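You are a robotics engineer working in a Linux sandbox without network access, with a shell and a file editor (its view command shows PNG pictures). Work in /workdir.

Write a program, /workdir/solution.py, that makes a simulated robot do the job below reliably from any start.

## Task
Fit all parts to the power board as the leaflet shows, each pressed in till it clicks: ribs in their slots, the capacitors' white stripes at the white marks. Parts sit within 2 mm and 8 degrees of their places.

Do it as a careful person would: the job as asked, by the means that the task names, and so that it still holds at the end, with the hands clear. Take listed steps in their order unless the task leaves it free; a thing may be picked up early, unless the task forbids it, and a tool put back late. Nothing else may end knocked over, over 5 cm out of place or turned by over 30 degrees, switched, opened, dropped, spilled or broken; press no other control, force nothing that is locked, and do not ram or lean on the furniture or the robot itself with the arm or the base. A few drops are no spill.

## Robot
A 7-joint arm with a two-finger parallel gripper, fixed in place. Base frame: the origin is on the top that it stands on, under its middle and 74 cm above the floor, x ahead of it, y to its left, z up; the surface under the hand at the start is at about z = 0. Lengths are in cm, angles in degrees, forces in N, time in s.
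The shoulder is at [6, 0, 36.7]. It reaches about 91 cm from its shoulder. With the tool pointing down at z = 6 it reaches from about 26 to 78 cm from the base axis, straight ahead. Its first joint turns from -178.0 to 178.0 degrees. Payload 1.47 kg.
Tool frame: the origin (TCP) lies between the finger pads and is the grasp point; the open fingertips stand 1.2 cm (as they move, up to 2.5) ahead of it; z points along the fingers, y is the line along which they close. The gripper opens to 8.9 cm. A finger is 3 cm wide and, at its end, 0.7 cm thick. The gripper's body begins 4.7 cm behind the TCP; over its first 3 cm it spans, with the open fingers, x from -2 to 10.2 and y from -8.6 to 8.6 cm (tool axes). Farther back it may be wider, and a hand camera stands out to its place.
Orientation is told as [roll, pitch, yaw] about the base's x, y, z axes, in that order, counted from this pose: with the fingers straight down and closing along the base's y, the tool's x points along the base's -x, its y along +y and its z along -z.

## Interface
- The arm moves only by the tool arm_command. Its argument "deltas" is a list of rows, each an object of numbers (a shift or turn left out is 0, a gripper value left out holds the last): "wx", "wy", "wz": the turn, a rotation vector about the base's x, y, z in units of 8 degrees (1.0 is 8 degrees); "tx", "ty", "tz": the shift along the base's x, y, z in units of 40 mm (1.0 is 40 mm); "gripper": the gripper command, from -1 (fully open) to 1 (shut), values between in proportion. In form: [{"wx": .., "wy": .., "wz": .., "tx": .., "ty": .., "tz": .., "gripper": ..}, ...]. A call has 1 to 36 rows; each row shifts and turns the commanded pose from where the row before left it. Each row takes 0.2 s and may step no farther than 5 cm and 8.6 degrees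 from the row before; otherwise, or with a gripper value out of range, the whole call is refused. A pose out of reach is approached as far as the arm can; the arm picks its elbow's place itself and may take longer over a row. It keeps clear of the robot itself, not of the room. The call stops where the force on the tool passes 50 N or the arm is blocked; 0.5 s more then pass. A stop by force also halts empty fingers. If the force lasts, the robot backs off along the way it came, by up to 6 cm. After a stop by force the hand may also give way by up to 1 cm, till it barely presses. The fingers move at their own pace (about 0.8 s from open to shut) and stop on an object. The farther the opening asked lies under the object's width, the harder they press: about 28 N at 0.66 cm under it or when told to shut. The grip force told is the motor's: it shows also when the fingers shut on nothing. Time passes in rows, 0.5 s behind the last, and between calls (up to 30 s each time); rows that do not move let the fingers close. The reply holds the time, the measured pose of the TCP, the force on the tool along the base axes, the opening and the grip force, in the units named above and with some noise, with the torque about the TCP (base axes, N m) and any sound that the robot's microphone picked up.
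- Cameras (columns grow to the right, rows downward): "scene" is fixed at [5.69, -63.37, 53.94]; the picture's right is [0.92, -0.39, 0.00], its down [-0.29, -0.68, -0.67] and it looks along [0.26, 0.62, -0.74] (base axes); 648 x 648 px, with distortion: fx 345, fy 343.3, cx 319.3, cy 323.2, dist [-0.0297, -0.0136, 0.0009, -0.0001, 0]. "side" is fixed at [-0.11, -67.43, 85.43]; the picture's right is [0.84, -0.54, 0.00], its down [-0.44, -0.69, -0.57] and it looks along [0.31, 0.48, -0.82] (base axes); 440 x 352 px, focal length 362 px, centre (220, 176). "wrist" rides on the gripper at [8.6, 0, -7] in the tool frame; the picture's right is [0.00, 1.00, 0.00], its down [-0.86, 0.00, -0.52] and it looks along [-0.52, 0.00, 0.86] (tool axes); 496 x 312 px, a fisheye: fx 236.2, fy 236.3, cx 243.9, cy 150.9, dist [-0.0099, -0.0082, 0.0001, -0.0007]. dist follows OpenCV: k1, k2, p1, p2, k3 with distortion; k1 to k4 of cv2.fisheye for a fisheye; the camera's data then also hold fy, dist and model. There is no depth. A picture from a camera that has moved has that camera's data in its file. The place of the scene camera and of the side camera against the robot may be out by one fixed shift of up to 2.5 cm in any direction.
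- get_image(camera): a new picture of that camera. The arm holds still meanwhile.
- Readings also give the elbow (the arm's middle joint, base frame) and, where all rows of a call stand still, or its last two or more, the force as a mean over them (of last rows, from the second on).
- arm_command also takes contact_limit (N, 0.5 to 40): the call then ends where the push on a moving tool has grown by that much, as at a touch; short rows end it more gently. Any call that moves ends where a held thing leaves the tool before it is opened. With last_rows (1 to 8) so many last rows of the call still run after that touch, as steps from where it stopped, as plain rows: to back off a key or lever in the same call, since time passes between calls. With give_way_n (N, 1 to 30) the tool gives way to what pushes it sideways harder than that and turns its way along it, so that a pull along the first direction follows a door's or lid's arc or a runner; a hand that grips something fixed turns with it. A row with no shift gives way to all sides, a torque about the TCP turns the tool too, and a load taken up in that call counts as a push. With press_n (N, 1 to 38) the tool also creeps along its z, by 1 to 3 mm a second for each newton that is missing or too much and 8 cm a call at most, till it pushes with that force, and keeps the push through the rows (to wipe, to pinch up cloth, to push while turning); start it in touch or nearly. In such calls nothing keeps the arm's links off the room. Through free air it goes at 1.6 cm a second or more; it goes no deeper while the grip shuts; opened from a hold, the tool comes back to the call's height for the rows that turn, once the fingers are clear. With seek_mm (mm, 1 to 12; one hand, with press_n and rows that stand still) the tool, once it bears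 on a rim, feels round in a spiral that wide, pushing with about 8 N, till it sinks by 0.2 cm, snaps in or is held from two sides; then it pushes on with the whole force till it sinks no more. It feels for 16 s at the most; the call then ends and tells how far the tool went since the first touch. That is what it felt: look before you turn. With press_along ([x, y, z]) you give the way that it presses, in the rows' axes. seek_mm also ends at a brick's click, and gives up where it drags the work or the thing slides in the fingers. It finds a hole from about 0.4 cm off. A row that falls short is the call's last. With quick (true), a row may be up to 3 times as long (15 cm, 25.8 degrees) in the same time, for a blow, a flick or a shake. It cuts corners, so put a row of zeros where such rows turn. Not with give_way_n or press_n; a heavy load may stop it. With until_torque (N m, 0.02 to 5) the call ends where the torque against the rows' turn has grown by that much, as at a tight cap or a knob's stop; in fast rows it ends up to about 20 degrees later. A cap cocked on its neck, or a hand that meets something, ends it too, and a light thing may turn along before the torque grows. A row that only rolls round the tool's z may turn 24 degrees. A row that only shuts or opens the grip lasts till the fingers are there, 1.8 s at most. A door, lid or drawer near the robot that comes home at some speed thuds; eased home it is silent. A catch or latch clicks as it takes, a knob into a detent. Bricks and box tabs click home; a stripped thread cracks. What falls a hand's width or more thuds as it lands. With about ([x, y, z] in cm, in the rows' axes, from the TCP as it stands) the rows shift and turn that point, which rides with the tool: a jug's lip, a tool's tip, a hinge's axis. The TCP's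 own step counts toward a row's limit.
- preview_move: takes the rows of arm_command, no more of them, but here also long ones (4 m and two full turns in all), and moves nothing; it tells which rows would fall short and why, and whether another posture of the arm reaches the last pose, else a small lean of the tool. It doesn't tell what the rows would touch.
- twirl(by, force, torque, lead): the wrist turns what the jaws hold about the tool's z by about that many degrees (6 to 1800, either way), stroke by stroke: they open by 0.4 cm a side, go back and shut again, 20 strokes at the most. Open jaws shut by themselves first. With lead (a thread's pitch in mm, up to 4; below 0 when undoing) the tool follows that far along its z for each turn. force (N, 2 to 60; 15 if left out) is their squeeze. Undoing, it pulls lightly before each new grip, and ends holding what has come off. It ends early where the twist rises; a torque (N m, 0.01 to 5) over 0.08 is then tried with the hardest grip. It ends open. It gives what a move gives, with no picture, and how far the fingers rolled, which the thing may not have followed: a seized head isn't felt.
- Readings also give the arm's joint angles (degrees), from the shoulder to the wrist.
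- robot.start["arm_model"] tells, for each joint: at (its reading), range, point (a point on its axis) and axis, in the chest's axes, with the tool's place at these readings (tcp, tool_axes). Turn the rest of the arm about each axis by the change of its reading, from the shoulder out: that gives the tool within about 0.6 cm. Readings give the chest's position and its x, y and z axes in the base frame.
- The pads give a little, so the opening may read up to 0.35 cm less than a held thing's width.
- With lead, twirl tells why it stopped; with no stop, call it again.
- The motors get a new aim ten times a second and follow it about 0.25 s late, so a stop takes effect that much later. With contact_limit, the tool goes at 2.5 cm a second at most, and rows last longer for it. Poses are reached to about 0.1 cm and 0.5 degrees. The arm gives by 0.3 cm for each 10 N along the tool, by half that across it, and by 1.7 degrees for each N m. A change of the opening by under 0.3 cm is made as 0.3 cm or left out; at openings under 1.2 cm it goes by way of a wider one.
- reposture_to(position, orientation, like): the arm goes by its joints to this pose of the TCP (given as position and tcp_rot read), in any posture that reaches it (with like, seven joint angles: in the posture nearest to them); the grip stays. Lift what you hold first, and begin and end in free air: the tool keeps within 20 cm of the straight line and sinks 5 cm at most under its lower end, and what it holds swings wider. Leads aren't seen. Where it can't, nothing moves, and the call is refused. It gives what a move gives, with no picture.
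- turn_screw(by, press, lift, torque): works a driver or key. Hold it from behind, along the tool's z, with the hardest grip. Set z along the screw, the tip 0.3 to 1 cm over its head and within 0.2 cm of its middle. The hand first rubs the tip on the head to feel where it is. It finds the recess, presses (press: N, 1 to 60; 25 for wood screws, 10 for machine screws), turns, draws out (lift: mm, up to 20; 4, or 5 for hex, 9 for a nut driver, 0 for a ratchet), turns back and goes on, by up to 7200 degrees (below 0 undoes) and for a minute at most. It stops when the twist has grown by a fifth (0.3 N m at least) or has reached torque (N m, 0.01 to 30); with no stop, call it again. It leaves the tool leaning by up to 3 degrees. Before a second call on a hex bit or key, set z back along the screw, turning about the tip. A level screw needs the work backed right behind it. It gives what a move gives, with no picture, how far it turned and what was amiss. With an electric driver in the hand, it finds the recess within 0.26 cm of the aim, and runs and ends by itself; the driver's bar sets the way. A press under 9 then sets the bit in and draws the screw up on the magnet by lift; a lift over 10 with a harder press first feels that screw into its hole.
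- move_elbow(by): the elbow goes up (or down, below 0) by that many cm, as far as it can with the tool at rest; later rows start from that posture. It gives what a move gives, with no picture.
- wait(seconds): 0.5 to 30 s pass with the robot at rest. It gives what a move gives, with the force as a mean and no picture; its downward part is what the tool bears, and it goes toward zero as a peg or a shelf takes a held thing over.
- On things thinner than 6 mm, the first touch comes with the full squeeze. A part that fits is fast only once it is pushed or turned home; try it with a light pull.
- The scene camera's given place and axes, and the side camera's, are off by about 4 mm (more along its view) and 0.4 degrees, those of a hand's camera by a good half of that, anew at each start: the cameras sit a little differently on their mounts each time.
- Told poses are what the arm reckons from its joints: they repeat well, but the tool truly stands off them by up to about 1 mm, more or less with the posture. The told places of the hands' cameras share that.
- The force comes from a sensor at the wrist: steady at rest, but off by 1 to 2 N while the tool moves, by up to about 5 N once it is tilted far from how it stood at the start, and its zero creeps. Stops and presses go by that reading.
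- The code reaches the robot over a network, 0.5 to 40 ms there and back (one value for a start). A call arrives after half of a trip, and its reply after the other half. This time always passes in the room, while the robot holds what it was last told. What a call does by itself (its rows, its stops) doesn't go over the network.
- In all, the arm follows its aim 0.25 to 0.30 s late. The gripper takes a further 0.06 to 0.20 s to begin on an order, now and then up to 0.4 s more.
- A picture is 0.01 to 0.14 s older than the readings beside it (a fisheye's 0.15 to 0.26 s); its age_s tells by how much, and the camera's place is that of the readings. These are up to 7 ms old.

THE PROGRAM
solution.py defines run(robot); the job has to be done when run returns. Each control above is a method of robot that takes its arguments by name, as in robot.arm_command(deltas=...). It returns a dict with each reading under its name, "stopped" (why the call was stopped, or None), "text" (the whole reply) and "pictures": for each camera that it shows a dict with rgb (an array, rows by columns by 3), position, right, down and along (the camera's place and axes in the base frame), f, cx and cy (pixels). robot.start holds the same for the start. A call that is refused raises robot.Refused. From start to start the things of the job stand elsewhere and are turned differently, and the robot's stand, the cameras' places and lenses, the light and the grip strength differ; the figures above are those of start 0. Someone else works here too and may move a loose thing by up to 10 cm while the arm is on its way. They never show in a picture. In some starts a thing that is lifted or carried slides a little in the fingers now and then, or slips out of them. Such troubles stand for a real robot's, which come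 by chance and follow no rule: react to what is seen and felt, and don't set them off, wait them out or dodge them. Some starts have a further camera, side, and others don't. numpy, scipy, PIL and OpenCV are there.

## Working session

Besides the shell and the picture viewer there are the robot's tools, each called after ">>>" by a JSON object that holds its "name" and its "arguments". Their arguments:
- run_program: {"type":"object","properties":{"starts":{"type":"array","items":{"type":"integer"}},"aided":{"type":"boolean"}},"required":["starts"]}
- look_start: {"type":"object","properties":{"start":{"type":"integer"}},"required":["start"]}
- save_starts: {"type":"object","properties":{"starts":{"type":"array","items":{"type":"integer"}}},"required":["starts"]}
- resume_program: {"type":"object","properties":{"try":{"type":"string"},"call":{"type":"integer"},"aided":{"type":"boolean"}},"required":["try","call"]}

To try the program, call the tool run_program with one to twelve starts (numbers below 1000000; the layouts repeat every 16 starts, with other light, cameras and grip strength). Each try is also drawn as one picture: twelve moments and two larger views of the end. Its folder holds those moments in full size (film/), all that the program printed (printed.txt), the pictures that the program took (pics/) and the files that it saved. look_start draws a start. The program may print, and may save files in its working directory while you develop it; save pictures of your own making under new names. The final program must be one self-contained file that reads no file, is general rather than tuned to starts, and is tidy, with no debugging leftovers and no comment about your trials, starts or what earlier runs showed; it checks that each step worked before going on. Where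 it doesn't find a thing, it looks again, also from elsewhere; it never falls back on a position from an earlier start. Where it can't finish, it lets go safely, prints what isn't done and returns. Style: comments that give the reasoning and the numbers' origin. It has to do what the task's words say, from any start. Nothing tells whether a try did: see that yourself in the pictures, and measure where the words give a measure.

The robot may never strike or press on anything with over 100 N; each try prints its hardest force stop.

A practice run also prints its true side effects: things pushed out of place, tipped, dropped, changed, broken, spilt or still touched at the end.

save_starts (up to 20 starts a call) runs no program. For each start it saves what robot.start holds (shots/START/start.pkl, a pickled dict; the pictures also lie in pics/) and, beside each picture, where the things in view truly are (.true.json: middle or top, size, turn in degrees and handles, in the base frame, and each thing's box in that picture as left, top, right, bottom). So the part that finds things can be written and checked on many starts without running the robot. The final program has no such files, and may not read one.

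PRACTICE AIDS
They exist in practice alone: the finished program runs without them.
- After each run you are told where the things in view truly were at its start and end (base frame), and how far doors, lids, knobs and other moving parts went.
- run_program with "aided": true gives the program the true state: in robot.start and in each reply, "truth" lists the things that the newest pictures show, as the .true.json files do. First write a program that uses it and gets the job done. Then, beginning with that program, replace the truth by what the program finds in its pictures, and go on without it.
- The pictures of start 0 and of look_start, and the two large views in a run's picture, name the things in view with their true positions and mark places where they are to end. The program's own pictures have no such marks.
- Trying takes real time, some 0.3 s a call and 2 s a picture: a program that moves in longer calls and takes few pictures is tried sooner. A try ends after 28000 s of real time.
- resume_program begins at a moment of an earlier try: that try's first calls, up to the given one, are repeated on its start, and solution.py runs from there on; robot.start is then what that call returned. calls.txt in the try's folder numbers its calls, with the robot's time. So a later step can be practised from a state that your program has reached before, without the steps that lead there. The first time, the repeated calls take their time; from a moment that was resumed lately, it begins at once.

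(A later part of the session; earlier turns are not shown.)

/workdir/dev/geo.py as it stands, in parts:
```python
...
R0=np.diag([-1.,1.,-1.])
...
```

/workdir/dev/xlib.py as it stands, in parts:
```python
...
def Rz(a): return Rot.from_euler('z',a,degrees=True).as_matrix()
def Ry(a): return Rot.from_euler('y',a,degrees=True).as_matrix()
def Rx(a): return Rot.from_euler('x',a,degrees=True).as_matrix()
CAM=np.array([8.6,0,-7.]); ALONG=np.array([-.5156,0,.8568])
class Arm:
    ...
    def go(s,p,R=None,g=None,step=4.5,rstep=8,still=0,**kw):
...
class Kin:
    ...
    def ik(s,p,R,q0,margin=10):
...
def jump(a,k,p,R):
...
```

View /workdir/v/m.png

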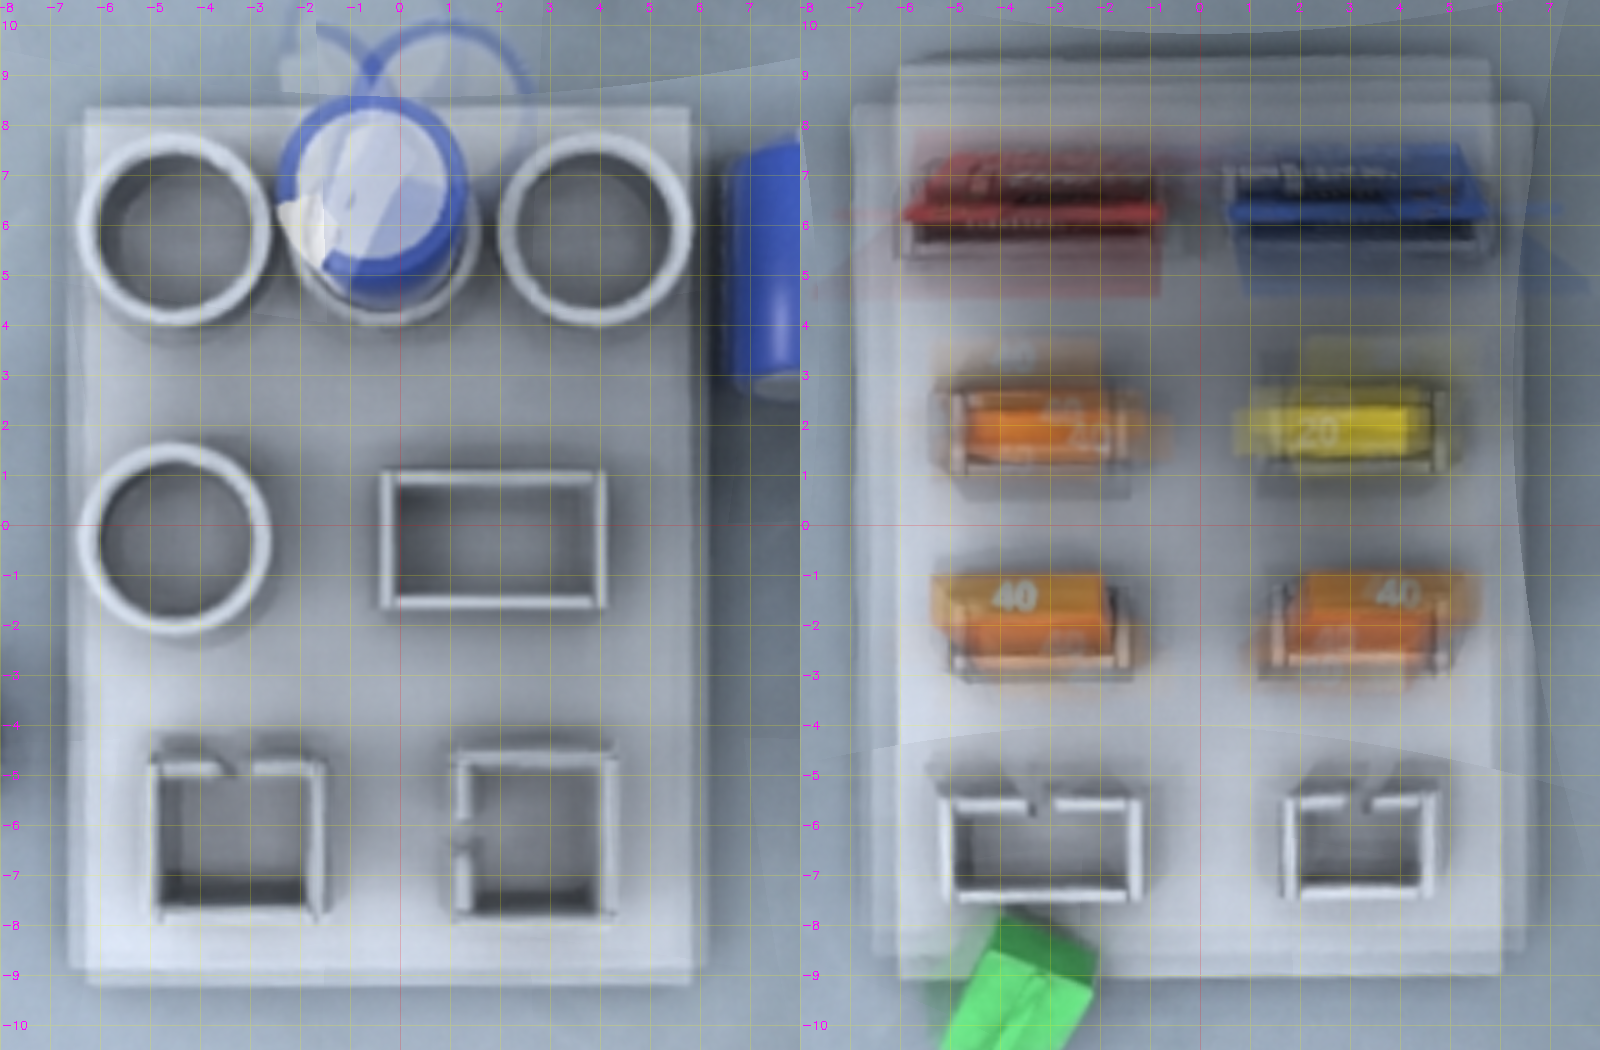

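View /workdir/v/m2.png

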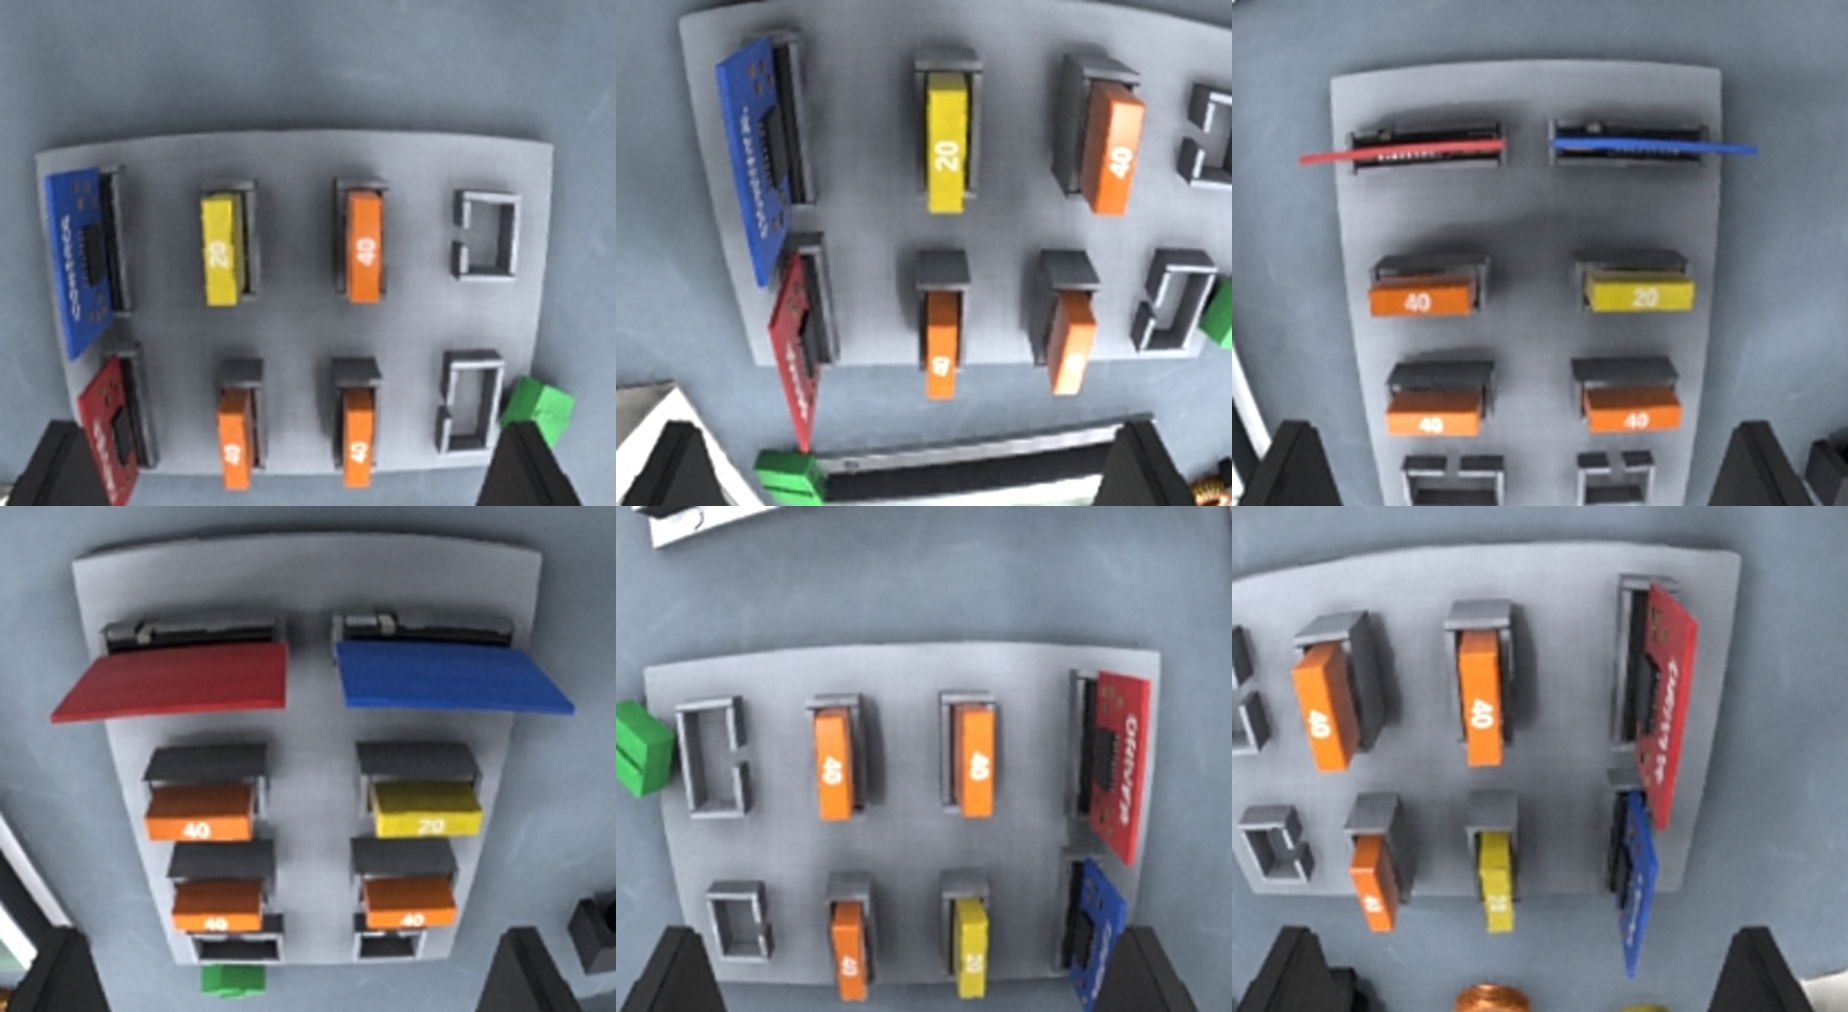

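```bash
cd /workdir
cat dev/xlib.py > solution.py; cat >> solution.py <<'EOF'
def G(w): return float(np.clip(1-2*w/8.88,-1,1))
def run(robot):
    a=Arm(robot); k=Kin(robot.start); log=[]
    def goto(p,R,hz=17):
        q=k.ik(np.array(p,float),R,np.array(a.o['joint angles']))
        if q is None: print('skip',p); return False
        if np.abs(q-a.o['joint angles']).max()>35:
            a.go(a.p+[0,0,max(0,hz-a.p[2])])
            if not jump(a,k,[p[0],p[1],max(p[2],hz)],R): return False
        a.go(p,R,still=2); return True
    def pic(tag):
        o=robot.get_image(camera='wrist'); log.append((tag,o['pictures']['wrist'],dict(a.o),o['truth'])); return o['truth']
    def view(tag,target,dist,yaw,pitch,up=0):
        R=Rz(yaw)@Ry(pitch)@R0
        d=Rz(yaw)@Ry(pitch+up)@R0@ALONG
        if goto(np.array(target,float)-dist*d-R@CAM,R): return pic(tag)
    T={}
    for t in robot.start['truth']: T.setdefault(t['name'],[]).append(t)
    def near(name,p): return min(T[name],key=lambda t:np.hypot(t['centre'][0]-p[0],t['centre'][1]-p[1]))
    def stand(t,spot,th=50,yaw=90,lying=True,top=1.0):
        name=t['name']; c=np.array(t['centre'],float); sx,sy,sz=t['size']
        Rp=Rz(t['yaw'])@Rx(90 if lying else 0)
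        if lying:
            for y in (0,90,180,270): view(name+' lying',c,11.5,t['yaw']+y,-25,15)
            z=-np.array([0,np.cos(np.radians(th)),np.sin(np.radians(th))]); x=np.array([0,np.sin(np.radians(th)),-np.cos(np.radians(th))]); w=sx
            Rg=np.array([x,np.cross(z,x),z]).T
            h=2.5*np.cos(np.radians(th))+1.5*np.sin(np.radians(th))+.25
            pg=np.array([0,h-c[2],sz/2-1.2+1.5*np.sin(np.radians(th))])
        else:
            Rg=R0; w=sy; pg=np.array([0,0,sz/2-top+2.5])
        p=c+Rp@pg; R=Rp@Rg
        a.g=G(w+1.6)
        if not goto(p+[0,0,5],R): return
        a.go(p,R,still=2); pic(name+' pre')
        a.go(p,R,g=1,still=5); a.go(p+[0,0,6],R,still=2); pic(name+' held')
        Rp=Rz(yaw); p=np.array([spot[0],spot[1],sz/2])+Rp@pg; R=Rp@Rg
        if not goto(p+[0,0,5],R): return
        pic(name+' held2')
        a.go(p+[0,0,1.2],R); a.go(p+[0,0,-1.5],R,step=.15,contact_limit=3); print('TOUCH',name,a.p-p,a.o['gripper_width'],a.o['grip_force'])
        a.go(a.p,R,g=G(w+1.2),still=4); a.go(a.p+[0,0,6],R,still=2); a.g=-1
        for y in (0,90,180,270): tr=view(name+' up',[spot[0],spot[1],2],12.5,yaw+y,-25,15)
        print('STAND',name,[x for x in tr or [] if x['name']==name])
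    if robot.start['position'][1]>0:
        stand(near('long terminal block',(30,-11)),(38,4))
        stand(near('short terminal block',(43,-15)),(52,4))
        stand(near('relay',(50,-19)),(45,-12))
    else:
        stand(near('ring choke',(30,-11)),(35,-12))
        stand(near('capacitor',(60,-39)),(62,-12),lying=False,top=1.5)
        stand(near('driver card',(60,-39)),(35,0),lying=False,top=1.0)
        stand(near('yellow fuse',(60,-39)),(50,2),lying=False,top=1.1)
    pickle.dump(log,open('log.pkl','wb'))
EOF
```

```text
(no output)
```

>>> {"name": "run_program", "arguments": {"starts": [11,15], "aided": true}}

```text
start 11: the program ran to its end; ended at 92 s after 70 calls; force stops 0; side effects: pb relay is still touched; picture: runs/004_start11/film.png
truly, at the start (base frame, cm): capacitor middle [76.4, -37.1, 1.5], turned -64.0 degrees; capacitor middle [63.2, -27.4, 3.4], turned 134.0 degrees; capacitor middle [58.6, -44.6, 1.5], turned -178.0 degrees; capacitor middle [75.1, -23.4, 1.5], turned -10.0 degrees; ring choke middle [65.8, -40.1, 0.9], turned 166.0 degrees; relay middle [50.3, -19.1, 1.3], turned -158.0 degrees; relay middle [47.7, -44.2, 1.6], turned -124.0 degrees; control card middle [11.4, -26.6, 3.2], turned 164.0 degrees; driver card middle [17.5, -28.4, 3.2], turned 164.0 degrees; orange fuse middle [18.7, -24.1, 2.6], turned 164.0 degrees; orange fuse middle [13.7, -18.5, 2.6], turned 164.0 degrees; yellow fuse middle [12.6, -22.4, 2.6], turned 164.0 degrees; orange fuse middle [19.9, -20.3, 2.6], turned 164.0 degrees; short terminal block middle [43.7, -15.7, 0.8], turned -162.0 degrees; long terminal block middle [29.6, -11.5, 0.8], turned 23.0 degrees
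truly, at the end (base frame, cm): capacitor middle [76.4, -37.1, 1.5], turned -64.0 degrees; capacitor middle [63.2, -27.4, 3.4], turned 134.0 degrees; capacitor middle [58.6, -44.6, 1.5], turned -178.0 degrees; capacitor middle [75.1, -23.4, 1.5], turned -10.0 degrees; ring choke middle [65.8, -40.1, 0.9], turned 166.0 degrees; relay middle [50.3, -19.1, 15.4], turned -158.0 degrees; relay middle [47.7, -44.2, 1.6], turned -124.0 degrees; control card middle [11.4, -26.6, 3.2], turned 164.0 degrees; driver card middle [17.5, -28.4, 3.2], turned 164.0 degrees; orange fuse middle [18.7, -24.1, 2.6], turned 164.0 degrees; orange fuse middle [13.7, -18.5, 2.6], turned 164.0 degrees; yellow fuse middle [12.6, -22.4, 2.6], turned 164.0 degrees; orange fuse middle [19.9, -20.3, 2.6], turned 164.0 degrees; short terminal block middle [45.8, -16.1, 1.1], turned 122.0 degrees; long terminal block middle [39.2, -12.4, 1.6], turned 133.0 degrees; kitting block middle [62.2, -21.3, 1.3], turned -171.0 degrees
.1, 4.1, -1.1, 151.0, -88.1, 45.5, 146.2] [0.1, 0.0, -0.5] 2.24 None t 68.6 real 0.5 []
refused it found no way there; nothing moved [-19.  25.   0. 111. -18.  65. -30.]
go [ 43.28 -14.33  17.  ] -> [43.28, -14.33, 17.08] [0.4, 49.8, 108.4] [-2.1, 3.9, -1.1, 151.0, -88.0, 45.5, 146.0] [-0.1, 0.0, -0.4] 2.24 None t 69.5 real 0.6 []
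refused it found no way there; nothing moved [-22.  15.  -2. 132. -50.  22. -91.]
go [ 43.28 -14.33  17.08] -> [43.28, -14.33, 17.08] [0.4, 49.8, 108.4] [-2.1, 3.9, -1.1, 151.0, -88.0, 45.5, 146.0] [-0.1, 0.1, -0.6] 2.24 None t 70.3 real 0.6 []
jump [ 0.    0.01 -0.03] dq 138.0 q [-23.  15.  -0. 132.  50.  23.  90.] off [ 1.  0. -1. -0.  1.  0. -0.] dt 3.5 real 2.8 None
go [ 53.27 -17.9    7.26] -> [53.22, -17.91, 7.3] [0.0, -25.1, 21.9] [-27.4, 30.6, 6.9, 126.4, 71.1, 14.4, 67.7] [0.1, -0.3, -0.7] 2.24 None t 75.4 real 1.6 []
go [ 53.22 -17.91  17.  ] -> [53.25, -17.89, 17.0] [0.0, -25.0, 21.9] [-20.7, 14.6, -2.3, 132.0, 51.3, 23.3, 89.2] [0.0, -0.2, -0.7] 2.24 None t 76.8 real 1.0 []
jump [-0.03  0.05  0.01] dq 59.0 q [-27.  25.  -0. 111.  18.  65.  30.] off [-0. -0.  0.  0.  0. -0.  0.] dt 1.9 real 1.5 None
go [ 49.1  -16.13   7.26] -> [49.11, -16.17, 7.26] [0.1, -25.1, 111.9] [-27.6, 36.6, 0.4, 110.5, 19.7, 54.0, 26.3] [0.0, -0.2, -0.7] 2.24 None t 80.3 real 1.1 []
go [ 49.11 -16.17  17.  ] -> [49.07, -16.18, 17.06] [0.0, -25.0, 111.9] [-27.1, 24.8, -0.8, 110.6, 17.8, 65.4, 29.8] [0.1, -0.1, -0.3] 4.44 None t 81.7 real 0.8 []
jump [-0.08  0.01 -0.02] dq 113.0 q [ 10.  34.  -2. 130.  91. -47. -22.] off [ 1. -0. -1.  0.  0.  0.  0.] dt 3.1 real 1.5 None
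go [ 49.61 -17.39   8.01] -> [49.66, -17.37, 7.98] [-0.1, 49.9, 111.8] [11.6, 49.5, -3.5, 126.9, 80.2, -46.6, -4.0] [-0.2, -0.2, -0.4] 4.44 None t 86.2 real 0.6 []
go [ 49.61 -17.39   3.01] -> [49.64, -17.39, 3.09] [-0.1, 49.9, 111.8] [11.6, 58.6, -3.7, 122.8, 75.9, -47.2, 2.7] [0.1, -0.2, 0.0] 4.44 None t 87.5 real 1.0 []
go [ 49.61 -17.39   3.01] -> [49.61, -17.41, 2.97] [0.5, 50.2, 112.4] [11.8, 59.0, -3.8, 122.5, 76.1, -47.3, 2.5] [-0.3, -0.6, 0.3] 2.8 None t 89.3 real 1.0 []
go [ 49.61 -17.39   9.01] -> [49.6, -17.36, 9.0] [0.1, 50.3, 112.3] [12.4, 47.9, -4.2, 127.9, 80.6, -46.4, -4.9] [-0.1, -0.2, -0.9] 2.8 None t 90.7 real 0.9 []
go [ 49.6  -17.36  17.  ] -> [49.52, -17.43, 17.02] [0.1, 50.2, 112.3] [10.9, 33.8, -2.8, 130.1, 90.7, -46.8, -21.2] [-0.5, -0.2, -0.3] 2.8 None t 91.7 real 0.7 []
refused it found no way there; nothing moved [-15.  -2.  -1. 153. 133.  14.  34.]

start 15: the program ran to its end; ended at 122 s after 88 calls; force stops 0; side effects: none; picture: runs/004_start15/film.png
truly, at the start (base frame, cm): capacitor middle [65.8, -52.0, 1.5], turned 67.0 degrees; capacitor middle [59.8, -39.0, 3.4], turned 125.0 degrees; capacitor middle [51.2, -38.6, 1.5], turned 0.0 degrees; capacitor middle [70.5, -28.7, 1.5], turned 169.0 degrees; ring choke middle [30.7, -20.0, 0.9], turned 38.0 degrees; relay middle [47.1, -10.9, 1.3], turned 22.0 degrees; relay middle [47.8, -21.4, 1.3], turned -127.0 degrees; control card middle [5.7, -38.8, 3.2], turned 171.0 degrees; driver card middle [12.0, -39.8, 3.2], turned 171.0 degrees; orange fuse middle [12.7, -35.4, 2.6], turned 171.0 degrees; orange fuse middle [7.0, -30.5, 2.6], turned 171.0 degrees; yellow fuse middle [6.4, -34.4, 2.6], turned 171.0 degrees; orange fuse middle [13.3, -31.4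, 2.6], turned 171.0 degrees; short terminal block middle [15.0, -23.9, 1.5], turned 147.0 degrees; long terminal block middle [23.0, -44.1, 1.1], turned -179.0 degrees; power board leaflet middle [37.0, -56.8, 13.3], turned -180.0 degrees
truly, at the end (base frame, cm): capacitor middle [65.8, -52.0, 1.5], turned 67.0 degrees; capacitor middle [60.2, -12.3, 0.0], turned 89.0 degrees; capacitor middle [51.2, -38.6, 1.5], turned 0.0 degrees; capacitor middle [70.5, -28.7, 1.5], turned 169.0 degrees; ring choke middle [30.7, -20.0, 0.9], turned 38.0 degrees; relay middle [47.1, -10.9, 1.3], turned 22.0 degrees; relay middle [47.8, -21.4, 1.3], turned -127.0 degrees; control card middle [5.7, -38.8, 3.2], turned 171.0 degrees; driver card middle [17.6, -41.9, 0.9], turned 41.0 degrees; orange fuse middle [12.7, -35.3, 2.6], turned 171.0 degrees; orange fuse middle [7.0, -30.3, 2.6], turned 171.0 degrees; yellow fuse middle [50.1, 2.0, 1.7], turned 90.0 degrees; orange fuse middle [13.3, -31.4, 2.6], turned 171.0 degrees; short terminal block middle [15.1, -23.9, 1.5], turned 147.0 degrees; long terminal block middle [23.0, -44.1, 1.1], turned -179.0 degrees; kitting block middle [59.8, -32.8, 1.3], turned 180.0 degrees
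, -0.0, 36.7]
chest axes: [[1.0, 0.0, 0.0], [0.0, 1.0, 0.0], [0.0, 0.0, 1.0]]
stopped in row 10: the force on the tool changed by as much as was asked; the commanded pose now lies on the row's line, as far along as the tool got
TOUCH yellow fuse [ 0.05 -0.01  0.01] 0.8 27.8
go [50.05  1.99  4.81] -> [50.04, 1.99, 4.81] [-0.3, 0.0, 89.7] [1.7, 28.8, 0.7, 133.9, -1.2, 17.0, 93.8] [0.2, -0.2, 0.1] 1.99 None t 102.0 real 0.8 []
go [50.04  1.99 10.81] -> [50.02, 1.98, 10.86] [0.0, 0.0, 90.2] [1.7, 18.6, 0.8, 135.1, -0.7, 26.3, 92.8] [0.0, -0.2, -0.2] 1.99 None t 103.4 real 0.9 []
go [50.02  1.98 17.  ] -> [49.98, 1.98, 16.94] [0.0, 0.1, 90.2] [1.9, 9.4, 0.7, 134.5, -0.3, 36.1, 92.6] [0.2, -0.3, 0.0] 8.88 None t 105.0 real 0.7 []
jump [-0.04 -0.05 -0.03] dq 38.0 q [ -1.  12.  -2. 132.  38.  44.  57.] off [-0. -0.  0.  0.  0. -0. -1.] dt 1.6 real 0.7 None
go [50.    4.55  8.72] -> [50.03, 4.63, 8.69] [0.3, -24.7, 89.6] [-2.6, 24.8, 1.0, 130.3, 46.1, 34.8, 48.0] [0.1, -0.3, -0.2] 8.88 None t 108.0 real 0.6 []
go [50.03  4.63 17.  ] -> [49.99, 4.55, 17.1] [0.2, -24.7, 89.6] [-1.0, 11.9, -2.3, 131.9, 37.4, 44.3, 58.0] [0.0, -0.1, -0.3] 8.88 None t 109.2 real 0.5 []
jump [-0.01 -0.06  0.01] dq 56.0 q [  1.  22.   1. 114.   1.  69.   2.] off [-1.  0.  1. -0. -0.  0.  0.] dt 1.9 real 0.8 None
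go [47.45  2.    8.72] -> [47.47, 1.97, 8.66] [0.0, -24.9, 179.9] [0.3, 31.9, 2.1, 115.3, -0.1, 57.7, 2.5] [0.1, 0.0, 0.0] 8.88 None t 112.5 real 0.7 []
go [47.47  1.97 17.  ] -> [47.39, 2.04, 17.09] [0.0, -24.8, 179.9] [0.2, 21.4, 2.3, 114.8, 0.3, 68.5, 2.5] [0.6, -0.4, -0.8] 8.88 None t 113.5 real 0.5 []
jump [-0.01  0.01 -0.01] dq 57.0 q [  7.  13.   2. 130. -36.  47. -54.] off [-2.  0.  2.  0. -1.  0.  0.] dt 2.0 real 0.8 None
go [50.   -0.55  8.72] -> [50.01, -0.61, 8.68] [-0.2, -24.7, -89.9] [7.8, 25.3, -0.7, 129.3, -42.9, 37.0, -45.5] [0.1, -0.3, 0.0] 8.88 None t 116.9 real 0.9 []
go [50.01 -0.61 17.  ] -> [49.98, -0.62, 17.06] [-0.2, -24.7, -89.9] [6.4, 12.7, 2.3, 130.5, -35.3, 46.7, -54.6] [0.1, -0.3, -0.7] 8.88 None t 118.1 real 0.5 []
jump [-0.02 -0.02 -0.03] dq 96.0 q [  -6.    8.    3.  148.  -32.   -2. -151.] off [-5.  0.  4. -0. -6.  0.  4.] dt 2.7 real 1.2 None
go [52.55  2.    8.72] -> [52.59, 1.96, 8.72] [-0.1, -25.0, 0.3] [21.6, 28.2, -26.6, 144.5, -38.1, -19.7, -140.5] [0.2, -0.2, -0.2] 8.88 None t 122.2 real 0.6 []
STAND yellow fuse [{'name': 'yellow fuse', 'centre': [50.1, 2.0, 1.7], 'size': [2.9, 0.8, 3.4], 'yaw': 90.0, 'tilt': 0, 'foot_top_z': [0.0, 3.4]}]
```

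```bash
cd /workdir; for s in 11 15; do echo == $s; grep -E "^(go|jump|refused|skip|no ik|TOUCH|STAND)" runs/004_start$s/printed.txt | sed -E 's/ real [0-9.]+ \[\]//; s/ +/ /g; s/^go [^>]*>/go/' | cut -c1-200 | grep -vE "^go .* 8.88 None" | head -60; done
```

```text
== 11
jump [-0.01 -0.02 0. ] dq 207.0 q [ 51. -26. -83. 149. 165. -20. -44.] off [-0. -2. 2. 1. -6. -0. 7.] dt 4.7 real 2.1 None
jump [ 0.03 -0.03 -0.01] dq 55.0 q [ 82. -70. -91. 135. 129. -72. -85.] off [-0. -0. -0. -0. -0. 0. -0.] dt 1.9 real 1.0 None
jump [-0.03 0.01 -0.02] dq 67.0 q [ 101. -61. -98. 139. 117. -85. -152.] off [ 0. 0. -0. 0. -0. 0. -0.] dt 2.1 real 1.0 None
jump [ 0.02 -0. -0.01] dq 226.0 q [-95. -17. 85. 151. 165. -18. 73.] off [-0. 0. 1. 0. -1. -0. 2.] dt 5.2 real 2.6 None
go [30.84, -14.45, 16.97] [0.4, -25.1, -67.0] [-90.7, -13.1, 86.1, 153.3, 149.5, -18.1, 91.8] [-0.1, -0.4, 0.0] 4.88 None t 25.9
jump [ 0.03 -0.03 0.01] dq 255.0 q [ -60. 18. 17. 131. 14. 79. -163.] off [-1. 0. 1. -0. -0. 0. 0.] dt 5.8 real 2.7 None
go [30.14, -12.84, 8.0] [0.0, 50.0, -67.0] [-57.6, 32.0, 14.5, 129.0, 12.4, 66.7, -164.8] [-0.2, 0.0, -0.2] 4.88 None t 33.3
go [30.16, -12.83, 3.0] [0.0, 50.0, -67.0] [-56.6, 40.7, 13.4, 126.3, 11.2, 60.9, -165.4] [0.3, 0.2, -0.2] 4.88 None t 34.6
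go [30.16, -12.83, 3.01] [0.0, 49.9, -67.0] [-56.7, 40.7, 13.4, 126.3, 11.2, 60.9, -165.4] [0.1, -0.1, 0.0] 3.24 None t 36.8
go [30.12, -12.79, 9.01] [0.0, 49.9, -67.0] [-58.1, 30.3, 15.1, 129.6, 12.5, 67.9, -164.5] [0.2, -0.1, -0.5] 3.24 None t 38.2
skip [35.79396431 4. 7.94906666]
go [30.1, -12.76, 16.98] [0.0, 50.0, -67.0] [-59.4, 17.6, 16.5, 130.7, 14.5, 79.3, -163.5] [0.1, 0.0, -0.8] 3.24 None t 39.2
jump [ 0.01 -0.05 0.01] dq 138.0 q [-18. 14. 0. 127. -17. 61. -25.] off [-1. 0. 1. -0. -0. 0. -0.] dt 3.8 real 2.8 None
go [40.62, -16.65, 6.68] [0.1, -24.9, -162.0] [-18.7, 28.2, -0.3, 127.3, -20.3, 46.6, -20.0] [0.1, 0.0, -0.1] 3.24 None t 44.6
go [40.64, -16.61, 17.12] [0.1, -24.9, -162.0] [-18.9, 13.3, 0.9, 127.4, -16.7, 60.9, -25.0] [-0.3, -0.4, -0.5] 3.24 None t 45.9
jump [-0.01 0.03 0.02] dq 55.0 q [-23. 4. 0. 146. -56. 23. -80.] off [ 1. 0. -1. -0. 0. 0. -0.] dt 1.8 real 1.5 None
go [44.66, -18.83, 6.71] [0.3, -24.9, -72.2] [-19.2, 24.3, -6.7, 137.6, -87.5, 15.1, -47.7] [-0.2, -0.1, -0.3] 3.24 None t 49.3
go [44.64, -18.74, 17.0] [0.3, -24.9, -72.1] [-22.3, 3.8, -1.0, 146.0, -55.8, 22.3, -80.3] [0.1, -0.1, -0.3] 3.24 None t 50.7
refused it found no way there; nothing moved [-22. 4. 2. 147. 59. 18. 87.]
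go [44.66, -18.75, 16.97] [0.3, -24.9, -72.1] [-22.2, 3.9, -1.1, 146.0, -55.8, 22.2, -80.3] [0.0, 0.1, -0.5] 3.24 None t 51.5
jump [-0.01 0.01 0.04] dq 111.0 q [-28. 13. 0. 129. 20. 59. 31.] off [ 3. 0. -3. -0. 0. 0. -0.] dt 3.1 real 2.7 None
go [42.67, -12.68, 6.7] [-0.1, -25.2, 108.1] [-27.6, 27.8, 0.8, 128.4, 24.8, 44.9, 24.2] [0.1, -0.2, -0.7] 3.24 None t 56.2
go [42.66, -12.62, 16.99] [-0.4, -24.9, 108.2] [-26.6, 12.4, -1.2, 129.2, 20.7, 58.4, 29.9] [0.3, -0.1, -0.4] 3.84 None t 57.4
jump [0.02 0.02 0.02] dq 117.0 q [ -2. 4. -1. 151. -88. 46. 147.] off [ 3. -0. -3. -0. 0. -0. -0.] dt 3.1 real 1.4 None
go [43.26, -14.37, 8.02] [-0.2, 50.2, 108.0] [-1.4, 23.6, -1.2, 144.9, -100.9, 46.5, 165.4] [-0.1, -0.1, -0.3] 3.84 None t 62.0
go [43.21, -14.32, 2.97] [-0.1, 50.1, 107.9] [-1.2, 34.4, -1.0, 139.9, -105.4, 47.9, 173.1] [-0.1, -0.1, -0.3] 3.84 None t 63.4
go [43.22, -14.32, 2.96] [-0.1, 50.1, 107.9] [-1.2, 34.5, -0.9, 139.9, -105.4, 47.9, 173.1] [0.0, 0.0, -0.1] 2.24 None t 65.2
go [43.25, -14.32, 9.05] [0.4, 49.8, 108.4] [-1.7, 21.2, -1.1, 145.6, -99.2, 46.0, 162.7] [-0.1, 0.1, -0.5] 2.24 None t 66.6
go [43.29, -14.32, 16.98] [0.4, 49.9, 108.4] [-2.0, 4.1, -1.0, 150.9, -88.1, 45.5, 146.2] [0.2, 0.1, -0.5] 2.24 None t 67.8
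refused it found no way there; nothing moved [ 2. 6. 2. 141. -162. 8. -15.]
go [43.28, -14.33, 16.98] [0.4, 49.8, 108.4] [-2.1, 4.1, -1.1, 151.0, -88.1, 45.5, 146.2] [0.1, 0.0, -0.5] 2.24 None t 68.6
refused it found no way there; nothing moved [-19. 25. 0. 111. -18. 65. -30.]
go [43.28, -14.33, 17.08] [0.4, 49.8, 108.4] [-2.1, 3.9, -1.1, 151.0, -88.0, 45.5, 146.0] [-0.1, 0.0, -0.4] 2.24 None t 69.5
refused it found no way there; nothing moved [-22. 15. -2. 132. -50. 22. -91.]
go [43.28, -14.33, 17.08] [0.4, 49.8, 108.4] [-2.1, 3.9, -1.1, 151.0, -88.0, 45.5, 146.0] [-0.1, 0.1, -0.6] 2.24 None t 70.3
jump [ 0. 0.01 -0.03] dq 138.0 q [-23. 15. -0. 132. 50. 23. 90.] off [ 1. 0. -1. -0. 1. 0. -0.] dt 3.5 real 2.8 None
go [53.22, -17.91, 7.3] [0.0, -25.1, 21.9] [-27.4, 30.6, 6.9, 126.4, 71.1, 14.4, 67.7] [0.1, -0.3, -0.7] 2.24 None t 75.4
go [53.25, -17.89, 17.0] [0.0, -25.0, 21.9] [-20.7, 14.6, -2.3, 132.0, 51.3, 23.3, 89.2] [0.0, -0.2, -0.7] 2.24 None t 76.8
jump [-0.03 0.05 0.01] dq 59.0 q [-27. 25. -0. 111. 18. 65. 30.] off [-0. -0. 0. 0. 0. -0. 0.] dt 1.9 real 1.5 None
go [49.11, -16.17, 7.26] [0.1, -25.1, 111.9] [-27.6, 36.6, 0.4, 110.5, 19.7, 54.0, 26.3] [0.0, -0.2, -0.7] 2.24 None t 80.3
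go [49.07, -16.18, 17.06] [0.0, -25.0, 111.9] [-27.1, 24.8, -0.8, 110.6, 17.8, 65.4, 29.8] [0.1, -0.1, -0.3] 4.44 None t 81.7
jump [-0.08 0.01 -0.02] dq 113.0 q [ 10. 34. -2. 130. 91. -47. -22.] off [ 1. -0. -1. 0. 0. 0. 0.] dt 3.1 real 1.5 None
go [49.66, -17.37, 7.98] [-0.1, 49.9, 111.8] [11.6, 49.5, -3.5, 126.9, 80.2, -46.6, -4.0] [-0.2, -0.2, -0.4] 4.44 None t 86.2
go [49.64, -17.39, 3.09] [-0.1, 49.9, 111.8] [11.6, 58.6, -3.7, 122.8, 75.9, -47.2, 2.7] [0.1, -0.2, 0.0] 4.44 None t 87.5
go [49.61, -17.41, 2.97] [0.5, 50.2, 112.4] [11.8, 59.0, -3.8, 122.5, 76.1, -47.3, 2.5] [-0.3, -0.6, 0.3] 2.8 None t 89.3
go [49.6, -17.36, 9.0] [0.1, 50.3, 112.3] [12.4, 47.9, -4.2, 127.9, 80.6, -46.4, -4.9] [-0.1, -0.2, -0.9] 2.8 None t 90.7
go [49.52, -17.43, 17.02] [0.1, 50.2, 112.3] [10.9, 33.8, -2.8, 130.1, 90.7, -46.8, -21.2] [-0.5, -0.2, -0.3] 2.8 None t 91.7
refused it found no way there; nothing moved [-15. -2. -1. 153. 133. 14. 34.]
== 15
jump [-0.04 0.03 -0.01] dq 257.0 q [ -57. 17. -2. 134. -139. -41. -132.] off [-1. -0. 1. 0. -0. 0. -0.] dt 5.9 real 2.6 None
jump [-0.02 0.05 0.02] dq 144.0 q [-41. 1. -0. 143. 5. 60. 7.] off [ 10. -0. -10. 0. 0. -0. -0.] dt 4.4 real 2.1 None
jump [ 0.04 -0.03 0.04] dq 52.0 q [-33. -6. 1. 153. -33. 47. -44.] off [ 9. -0. -9. -0. -1. 0. 0.] dt 1.9 real 0.9 None
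jump [-0.03 0. -0.02] dq 144.0 q [-18. -1. -1. 155. 110. -14. 100.] off [ 3. -0. -3. 1. -2. 0. 2.] dt 3.8 real 1.7 None
go [32.72, -22.5, 17.08] [-0.2, -25.1, -51.9] [-43.0, -1.0, 24.0, 154.3, 111.3, -14.1, 98.6] [0.1, -0.2, -0.2] 5.4 None t 29.4
refused it found no way there; nothing moved [ -3. 42. -48. 107. 26. 98. 165.]
go [32.69, -22.51, 17.05] [-0.2, -25.1, -51.9] [-43.0, -0.9, 24.0, 154.3, 111.3, -14.1, 98.6] [0.1, -0.3, -0.1] 4.6 None t 30.4
jump [ 0. -0.03 -0.05] dq 111.0 q [-36. 48. 0. 72. -0. 60. 19.] off [ 1. 0. -2. 0. 2. -0. -1.] dt 3.1 real 1.6 None
go [59.79, -38.95, 11.94] [-0.2, 0.0, 125.1] [-34.9, 52.5, -1.6, 73.3, 1.8, 54.1, 18.0] [0.1, 0.0, 0.0] 4.6 None t 34.9
go [59.77, -39.02, 6.89] [0.3, -0.2, 124.6] [-34.6, 58.3, -1.9, 71.5, 1.9, 50.4, 18.6] [0.2, -0.2, 0.2] 4.6 None t 36.2
go [59.83, -39.04, 6.94] [-0.1, 0.0, 125.1] [-34.8, 58.2, -1.7, 71.9, 2.0, 49.9, 17.9] [0.1, 0.0, 0.0] 3.0 None t 38.1
go [59.76, -38.97, 12.89] [-0.1, 0.0, 125.1] [-34.6, 51.6, -2.0, 73.2, 2.0, 55.1, 17.9] [0.0, -0.3, -0.6] 3.0 None t 39.5
go [59.74, -38.83, 16.83] [-0.1, 0.0, 125.1] [-34.4, 48.1, -2.2, 72.7, 2.0, 59.2, 17.9] [0.2, 0.0, -0.1] 3.0 None t 41.1
jump [-0.05 -0.04 -0.04] dq 60.0 q [-12. 30. 0. 103. -0. 47. 78.] off [ 1. 0. -1. -0. 1. 0. -1.] dt 2.8 real 1.9 None
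go [62.04, -12.01, 11.05] [-0.1, 0.0, 90.1] [-10.9, 36.8, -1.4, 103.3, 1.3, 39.8, 77.0] [-0.1, -0.1, -0.4] 3.0 None t 45.3
go [62.06, -11.92, 7.27] [-0.2, 0.0, 90.1] [-12.2, 41.4, 0.2, 102.9, -0.2, 35.5, 78.1] [-0.4, 0.1, -0.6] 3.0 None t 46.2
go [62.0, -11.99, 5.96] [-0.1, 0.0, 90.1] [-12.2, 43.1, 0.1, 102.4, -0.1, 34.3, 77.9] [0.1, -0.2, 0.4] 3.0 stopped in row 11: the force on the tool changed by as much as was asked; the commanded pose 
TOUCH capacitor [ 0. 0.01 -0.04] 3.0 27.6
go [62.0, -11.98, 5.95] [-0.1, 0.0, 89.6] [-12.1, 43.1, 0.0, 102.4, 0.1, 34.3, 78.3] [0.3, -0.2, 0.2] 4.16 None t 50.5
go [62.03, -11.95, 11.96] [0.1, 0.0, 90.1] [-11.8, 35.8, -0.3, 103.2, 0.3, 41.1, 77.7] [0.0, -0.2, -0.2] 4.16 None t 51.9
jump [-0. -0.06 0. ] dq 70.0 q [-11. 46. 0. 75. -5. 84. -9.] off [-0. -0. 0. 0. -0. -0. -0.] dt 2.2 real 1.1 None
jump [-0.03 -0. -0.04] dq 63.0 q [ -7. 31. 0. 104. -35. 47. -72.] off [-1. -0. 1. 0. -1. -0. 1.] dt 2.1 real 1.0 None
jump [-0.05 0.08 -0.03] dq 217.0 q [-10. 26. -1. 120. 26. 11. 145.] off [ 1. 0. -1. -0. 1. 0. -1.] dt 5.1 real 2.4 None
STAND capacitor [{'name': 'capacitor', 'centre': [65.8, -52.0, 1.5], 'size': [3.0, 3.0, 5.0], 'yaw': 67.0, 'tilt': 90, 'foot_top_z': [0.0, 3.0]}, {'name': 'capacitor', 'centre': [60.2, -12.3, 0.0], 's
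go [64.58, -12.09, 17.07] [0.1, -25.0, -0.1] [-9.3, 26.0, -1.1, 119.8, 26.5, 10.8, 144.9] [0.2, -0.1, -0.3] 2.48 None t 72.1
jump [-0.04 0. 0.02] dq 217.0 q [-81. 3. -1. 142. 0. 34. -72.] off [ 9. 0. -9. -0. 1. 0. -1.] dt 5.1 real 2.2 None
go [12.06, -39.78, 11.99] [0.1, -0.3, 171.4] [-71.4, 11.8, -9.3, 143.1, 3.7, 25.3, -75.2] [0.1, -0.2, 0.0] 2.48 None t 78.5
go [11.94, -39.86, 6.92] [0.1, 0.3, 170.8] [-73.8, 21.1, -6.4, 142.3, 8.8, 16.6, -79.0] [0.1, -0.4, 0.0] 2.48 None t 80.0
go [12.07, -39.76, 7.04] [-0.1, 0.0, 171.1] [-73.3, 20.9, -6.7, 142.2, 8.3, 17.2, -78.6] [-0.1, 0.2, -0.2] 0.21 None t 81.8
go [11.92, -39.8, 13.02] [-0.1, 0.0, 171.0] [-71.0, 10.0, -10.1, 143.1, 4.0, 27.2, -75.5] [0.0, -0.2, -0.4] 0.21 None t 83.2
go [11.98, -39.81, 16.96] [-0.1, 0.0, 171.1] [-70.2, 3.6, -11.2, 142.3, 1.3, 34.3, -73.6] [-0.2, -0.6, -0.4] 0.21 None t 84.0
refused it found no way there; nothing moved [-45. 14. 51. 135. 162. -38. -70.]
go [6.41, -34.43, 10.76] [0.3, -0.3, 171.0] [-73.9, 6.2, -14.5, 155.1, 3.8, 18.7, -82.7] [0.0, -0.4, 0.0] 2.39 None t 85.7
go [6.37, -34.39, 5.62] [-0.1, 0.2, 170.9] [-79.0, 18.1, -7.2, 153.1, 15.1, 9.3, -91.7] [0.0, -0.4, -0.1] 2.39 None t 87.1
go [6.41, -34.37, 5.72] [-0.1, 0.2, 170.9] [-78.8, 17.9, -7.4, 153.2, 15.0, 9.5, -91.6] [-0.1, -0.3, -0.3] 0.8 None t 89.0
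go [6.35, -34.45, 11.75] [-0.1, -0.3, 171.0] [-71.5, 4.2, -17.2, 154.8, 2.5, 21.4, -81.9] [0.2, -0.3, -0.4] 0.8 None t 90.4
go [6.39, -34.38, 17.03] [-0.1, -0.4, 170.9] [-71.4, -6.9, -18.3, 153.9, -4.6, 32.8, -76.7] [0.1, -0.3, -0.1] 0.8 None t 91.4
jump [-0.04 0.02 0.01] dq 170.0 q [ 1. 9. 2. 134. -1. 36. 93.] off [-0. -0. 0. 0. -0. 0. -0.] dt 4.2 real 3.3 None
go [50.02, 1.99, 9.8] [-0.2, 0.0, 89.7] [1.1, 20.3, 1.3, 135.1, -1.2, 24.4, 93.8] [0.3, -0.2, 0.1] 0.8 None t 97.0
go [50.07, 1.97, 6.0] [0.1, 0.1, 90.2] [1.5, 26.9, 0.9, 133.8, -1.4, 19.4, 93.4] [-0.4, -0.4, -0.1] 0.8 None t 97.8
go [50.05, 1.99, 4.81] [0.2, 0.0, 90.2] [1.6, 28.9, 0.8, 133.4, -1.4, 17.8, 93.4] [0.1, 0.0, 0.4] 0.8 stopped in row 10: the force on the tool changed by as much as was asked; the commanded pose now l
TOUCH yellow fuse [ 0.05 -0.01 0.01] 0.8 27.8
go [50.04, 1.99, 4.81] [-0.3, 0.0, 89.7] [1.7, 28.8, 0.7, 133.9, -1.2, 17.0, 93.8] [0.2, -0.2, 0.1] 1.99 None t 102.0
go [50.02, 1.98, 10.86] [0.0, 0.0, 90.2] [1.7, 18.6, 0.8, 135.1, -0.7, 26.3, 92.8] [0.0, -0.2, -0.2] 1.99 None t 103.4
jump [-0.04 -0.05 -0.03] dq 38.0 q [ -1. 12. -2. 132. 38. 44. 57.] off [-0. -0. 0. 0. 0. -0. -1.] dt 1.6 real 0.7 None
jump [-0.01 -0.06 0.01] dq 56.0 q [ 1. 22. 1. 114. 1. 69. 2.] off [-1. 0. 1. -0. -0. 0. 0.] dt 1.9 real 0.8 None
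jump [-0.01 0.01 -0.01] dq 57.0 q [ 7. 13. 2. 130. -36. 47. -54.] off [-2. 0. 2. 0. -1. 0. 0.] dt 2.0 real 0.8 None
jump [-0.02 -0.02 -0.03] dq 96.0 q [ -6. 8. 3. 148. -32. -2. -151.] off [-5. 0. 4. -0. -6. 0. 4.] dt 2.7 real 1.2 None
STAND yellow fuse [{'name': 'yellow fuse', 'centre': [50.1, 2.0, 1.7], 'size': [2.9, 0.8, 3.4], 'yaw': 90.0, 'tilt': 0, 'foot_top_z': [0.0, 3.4]}]
```

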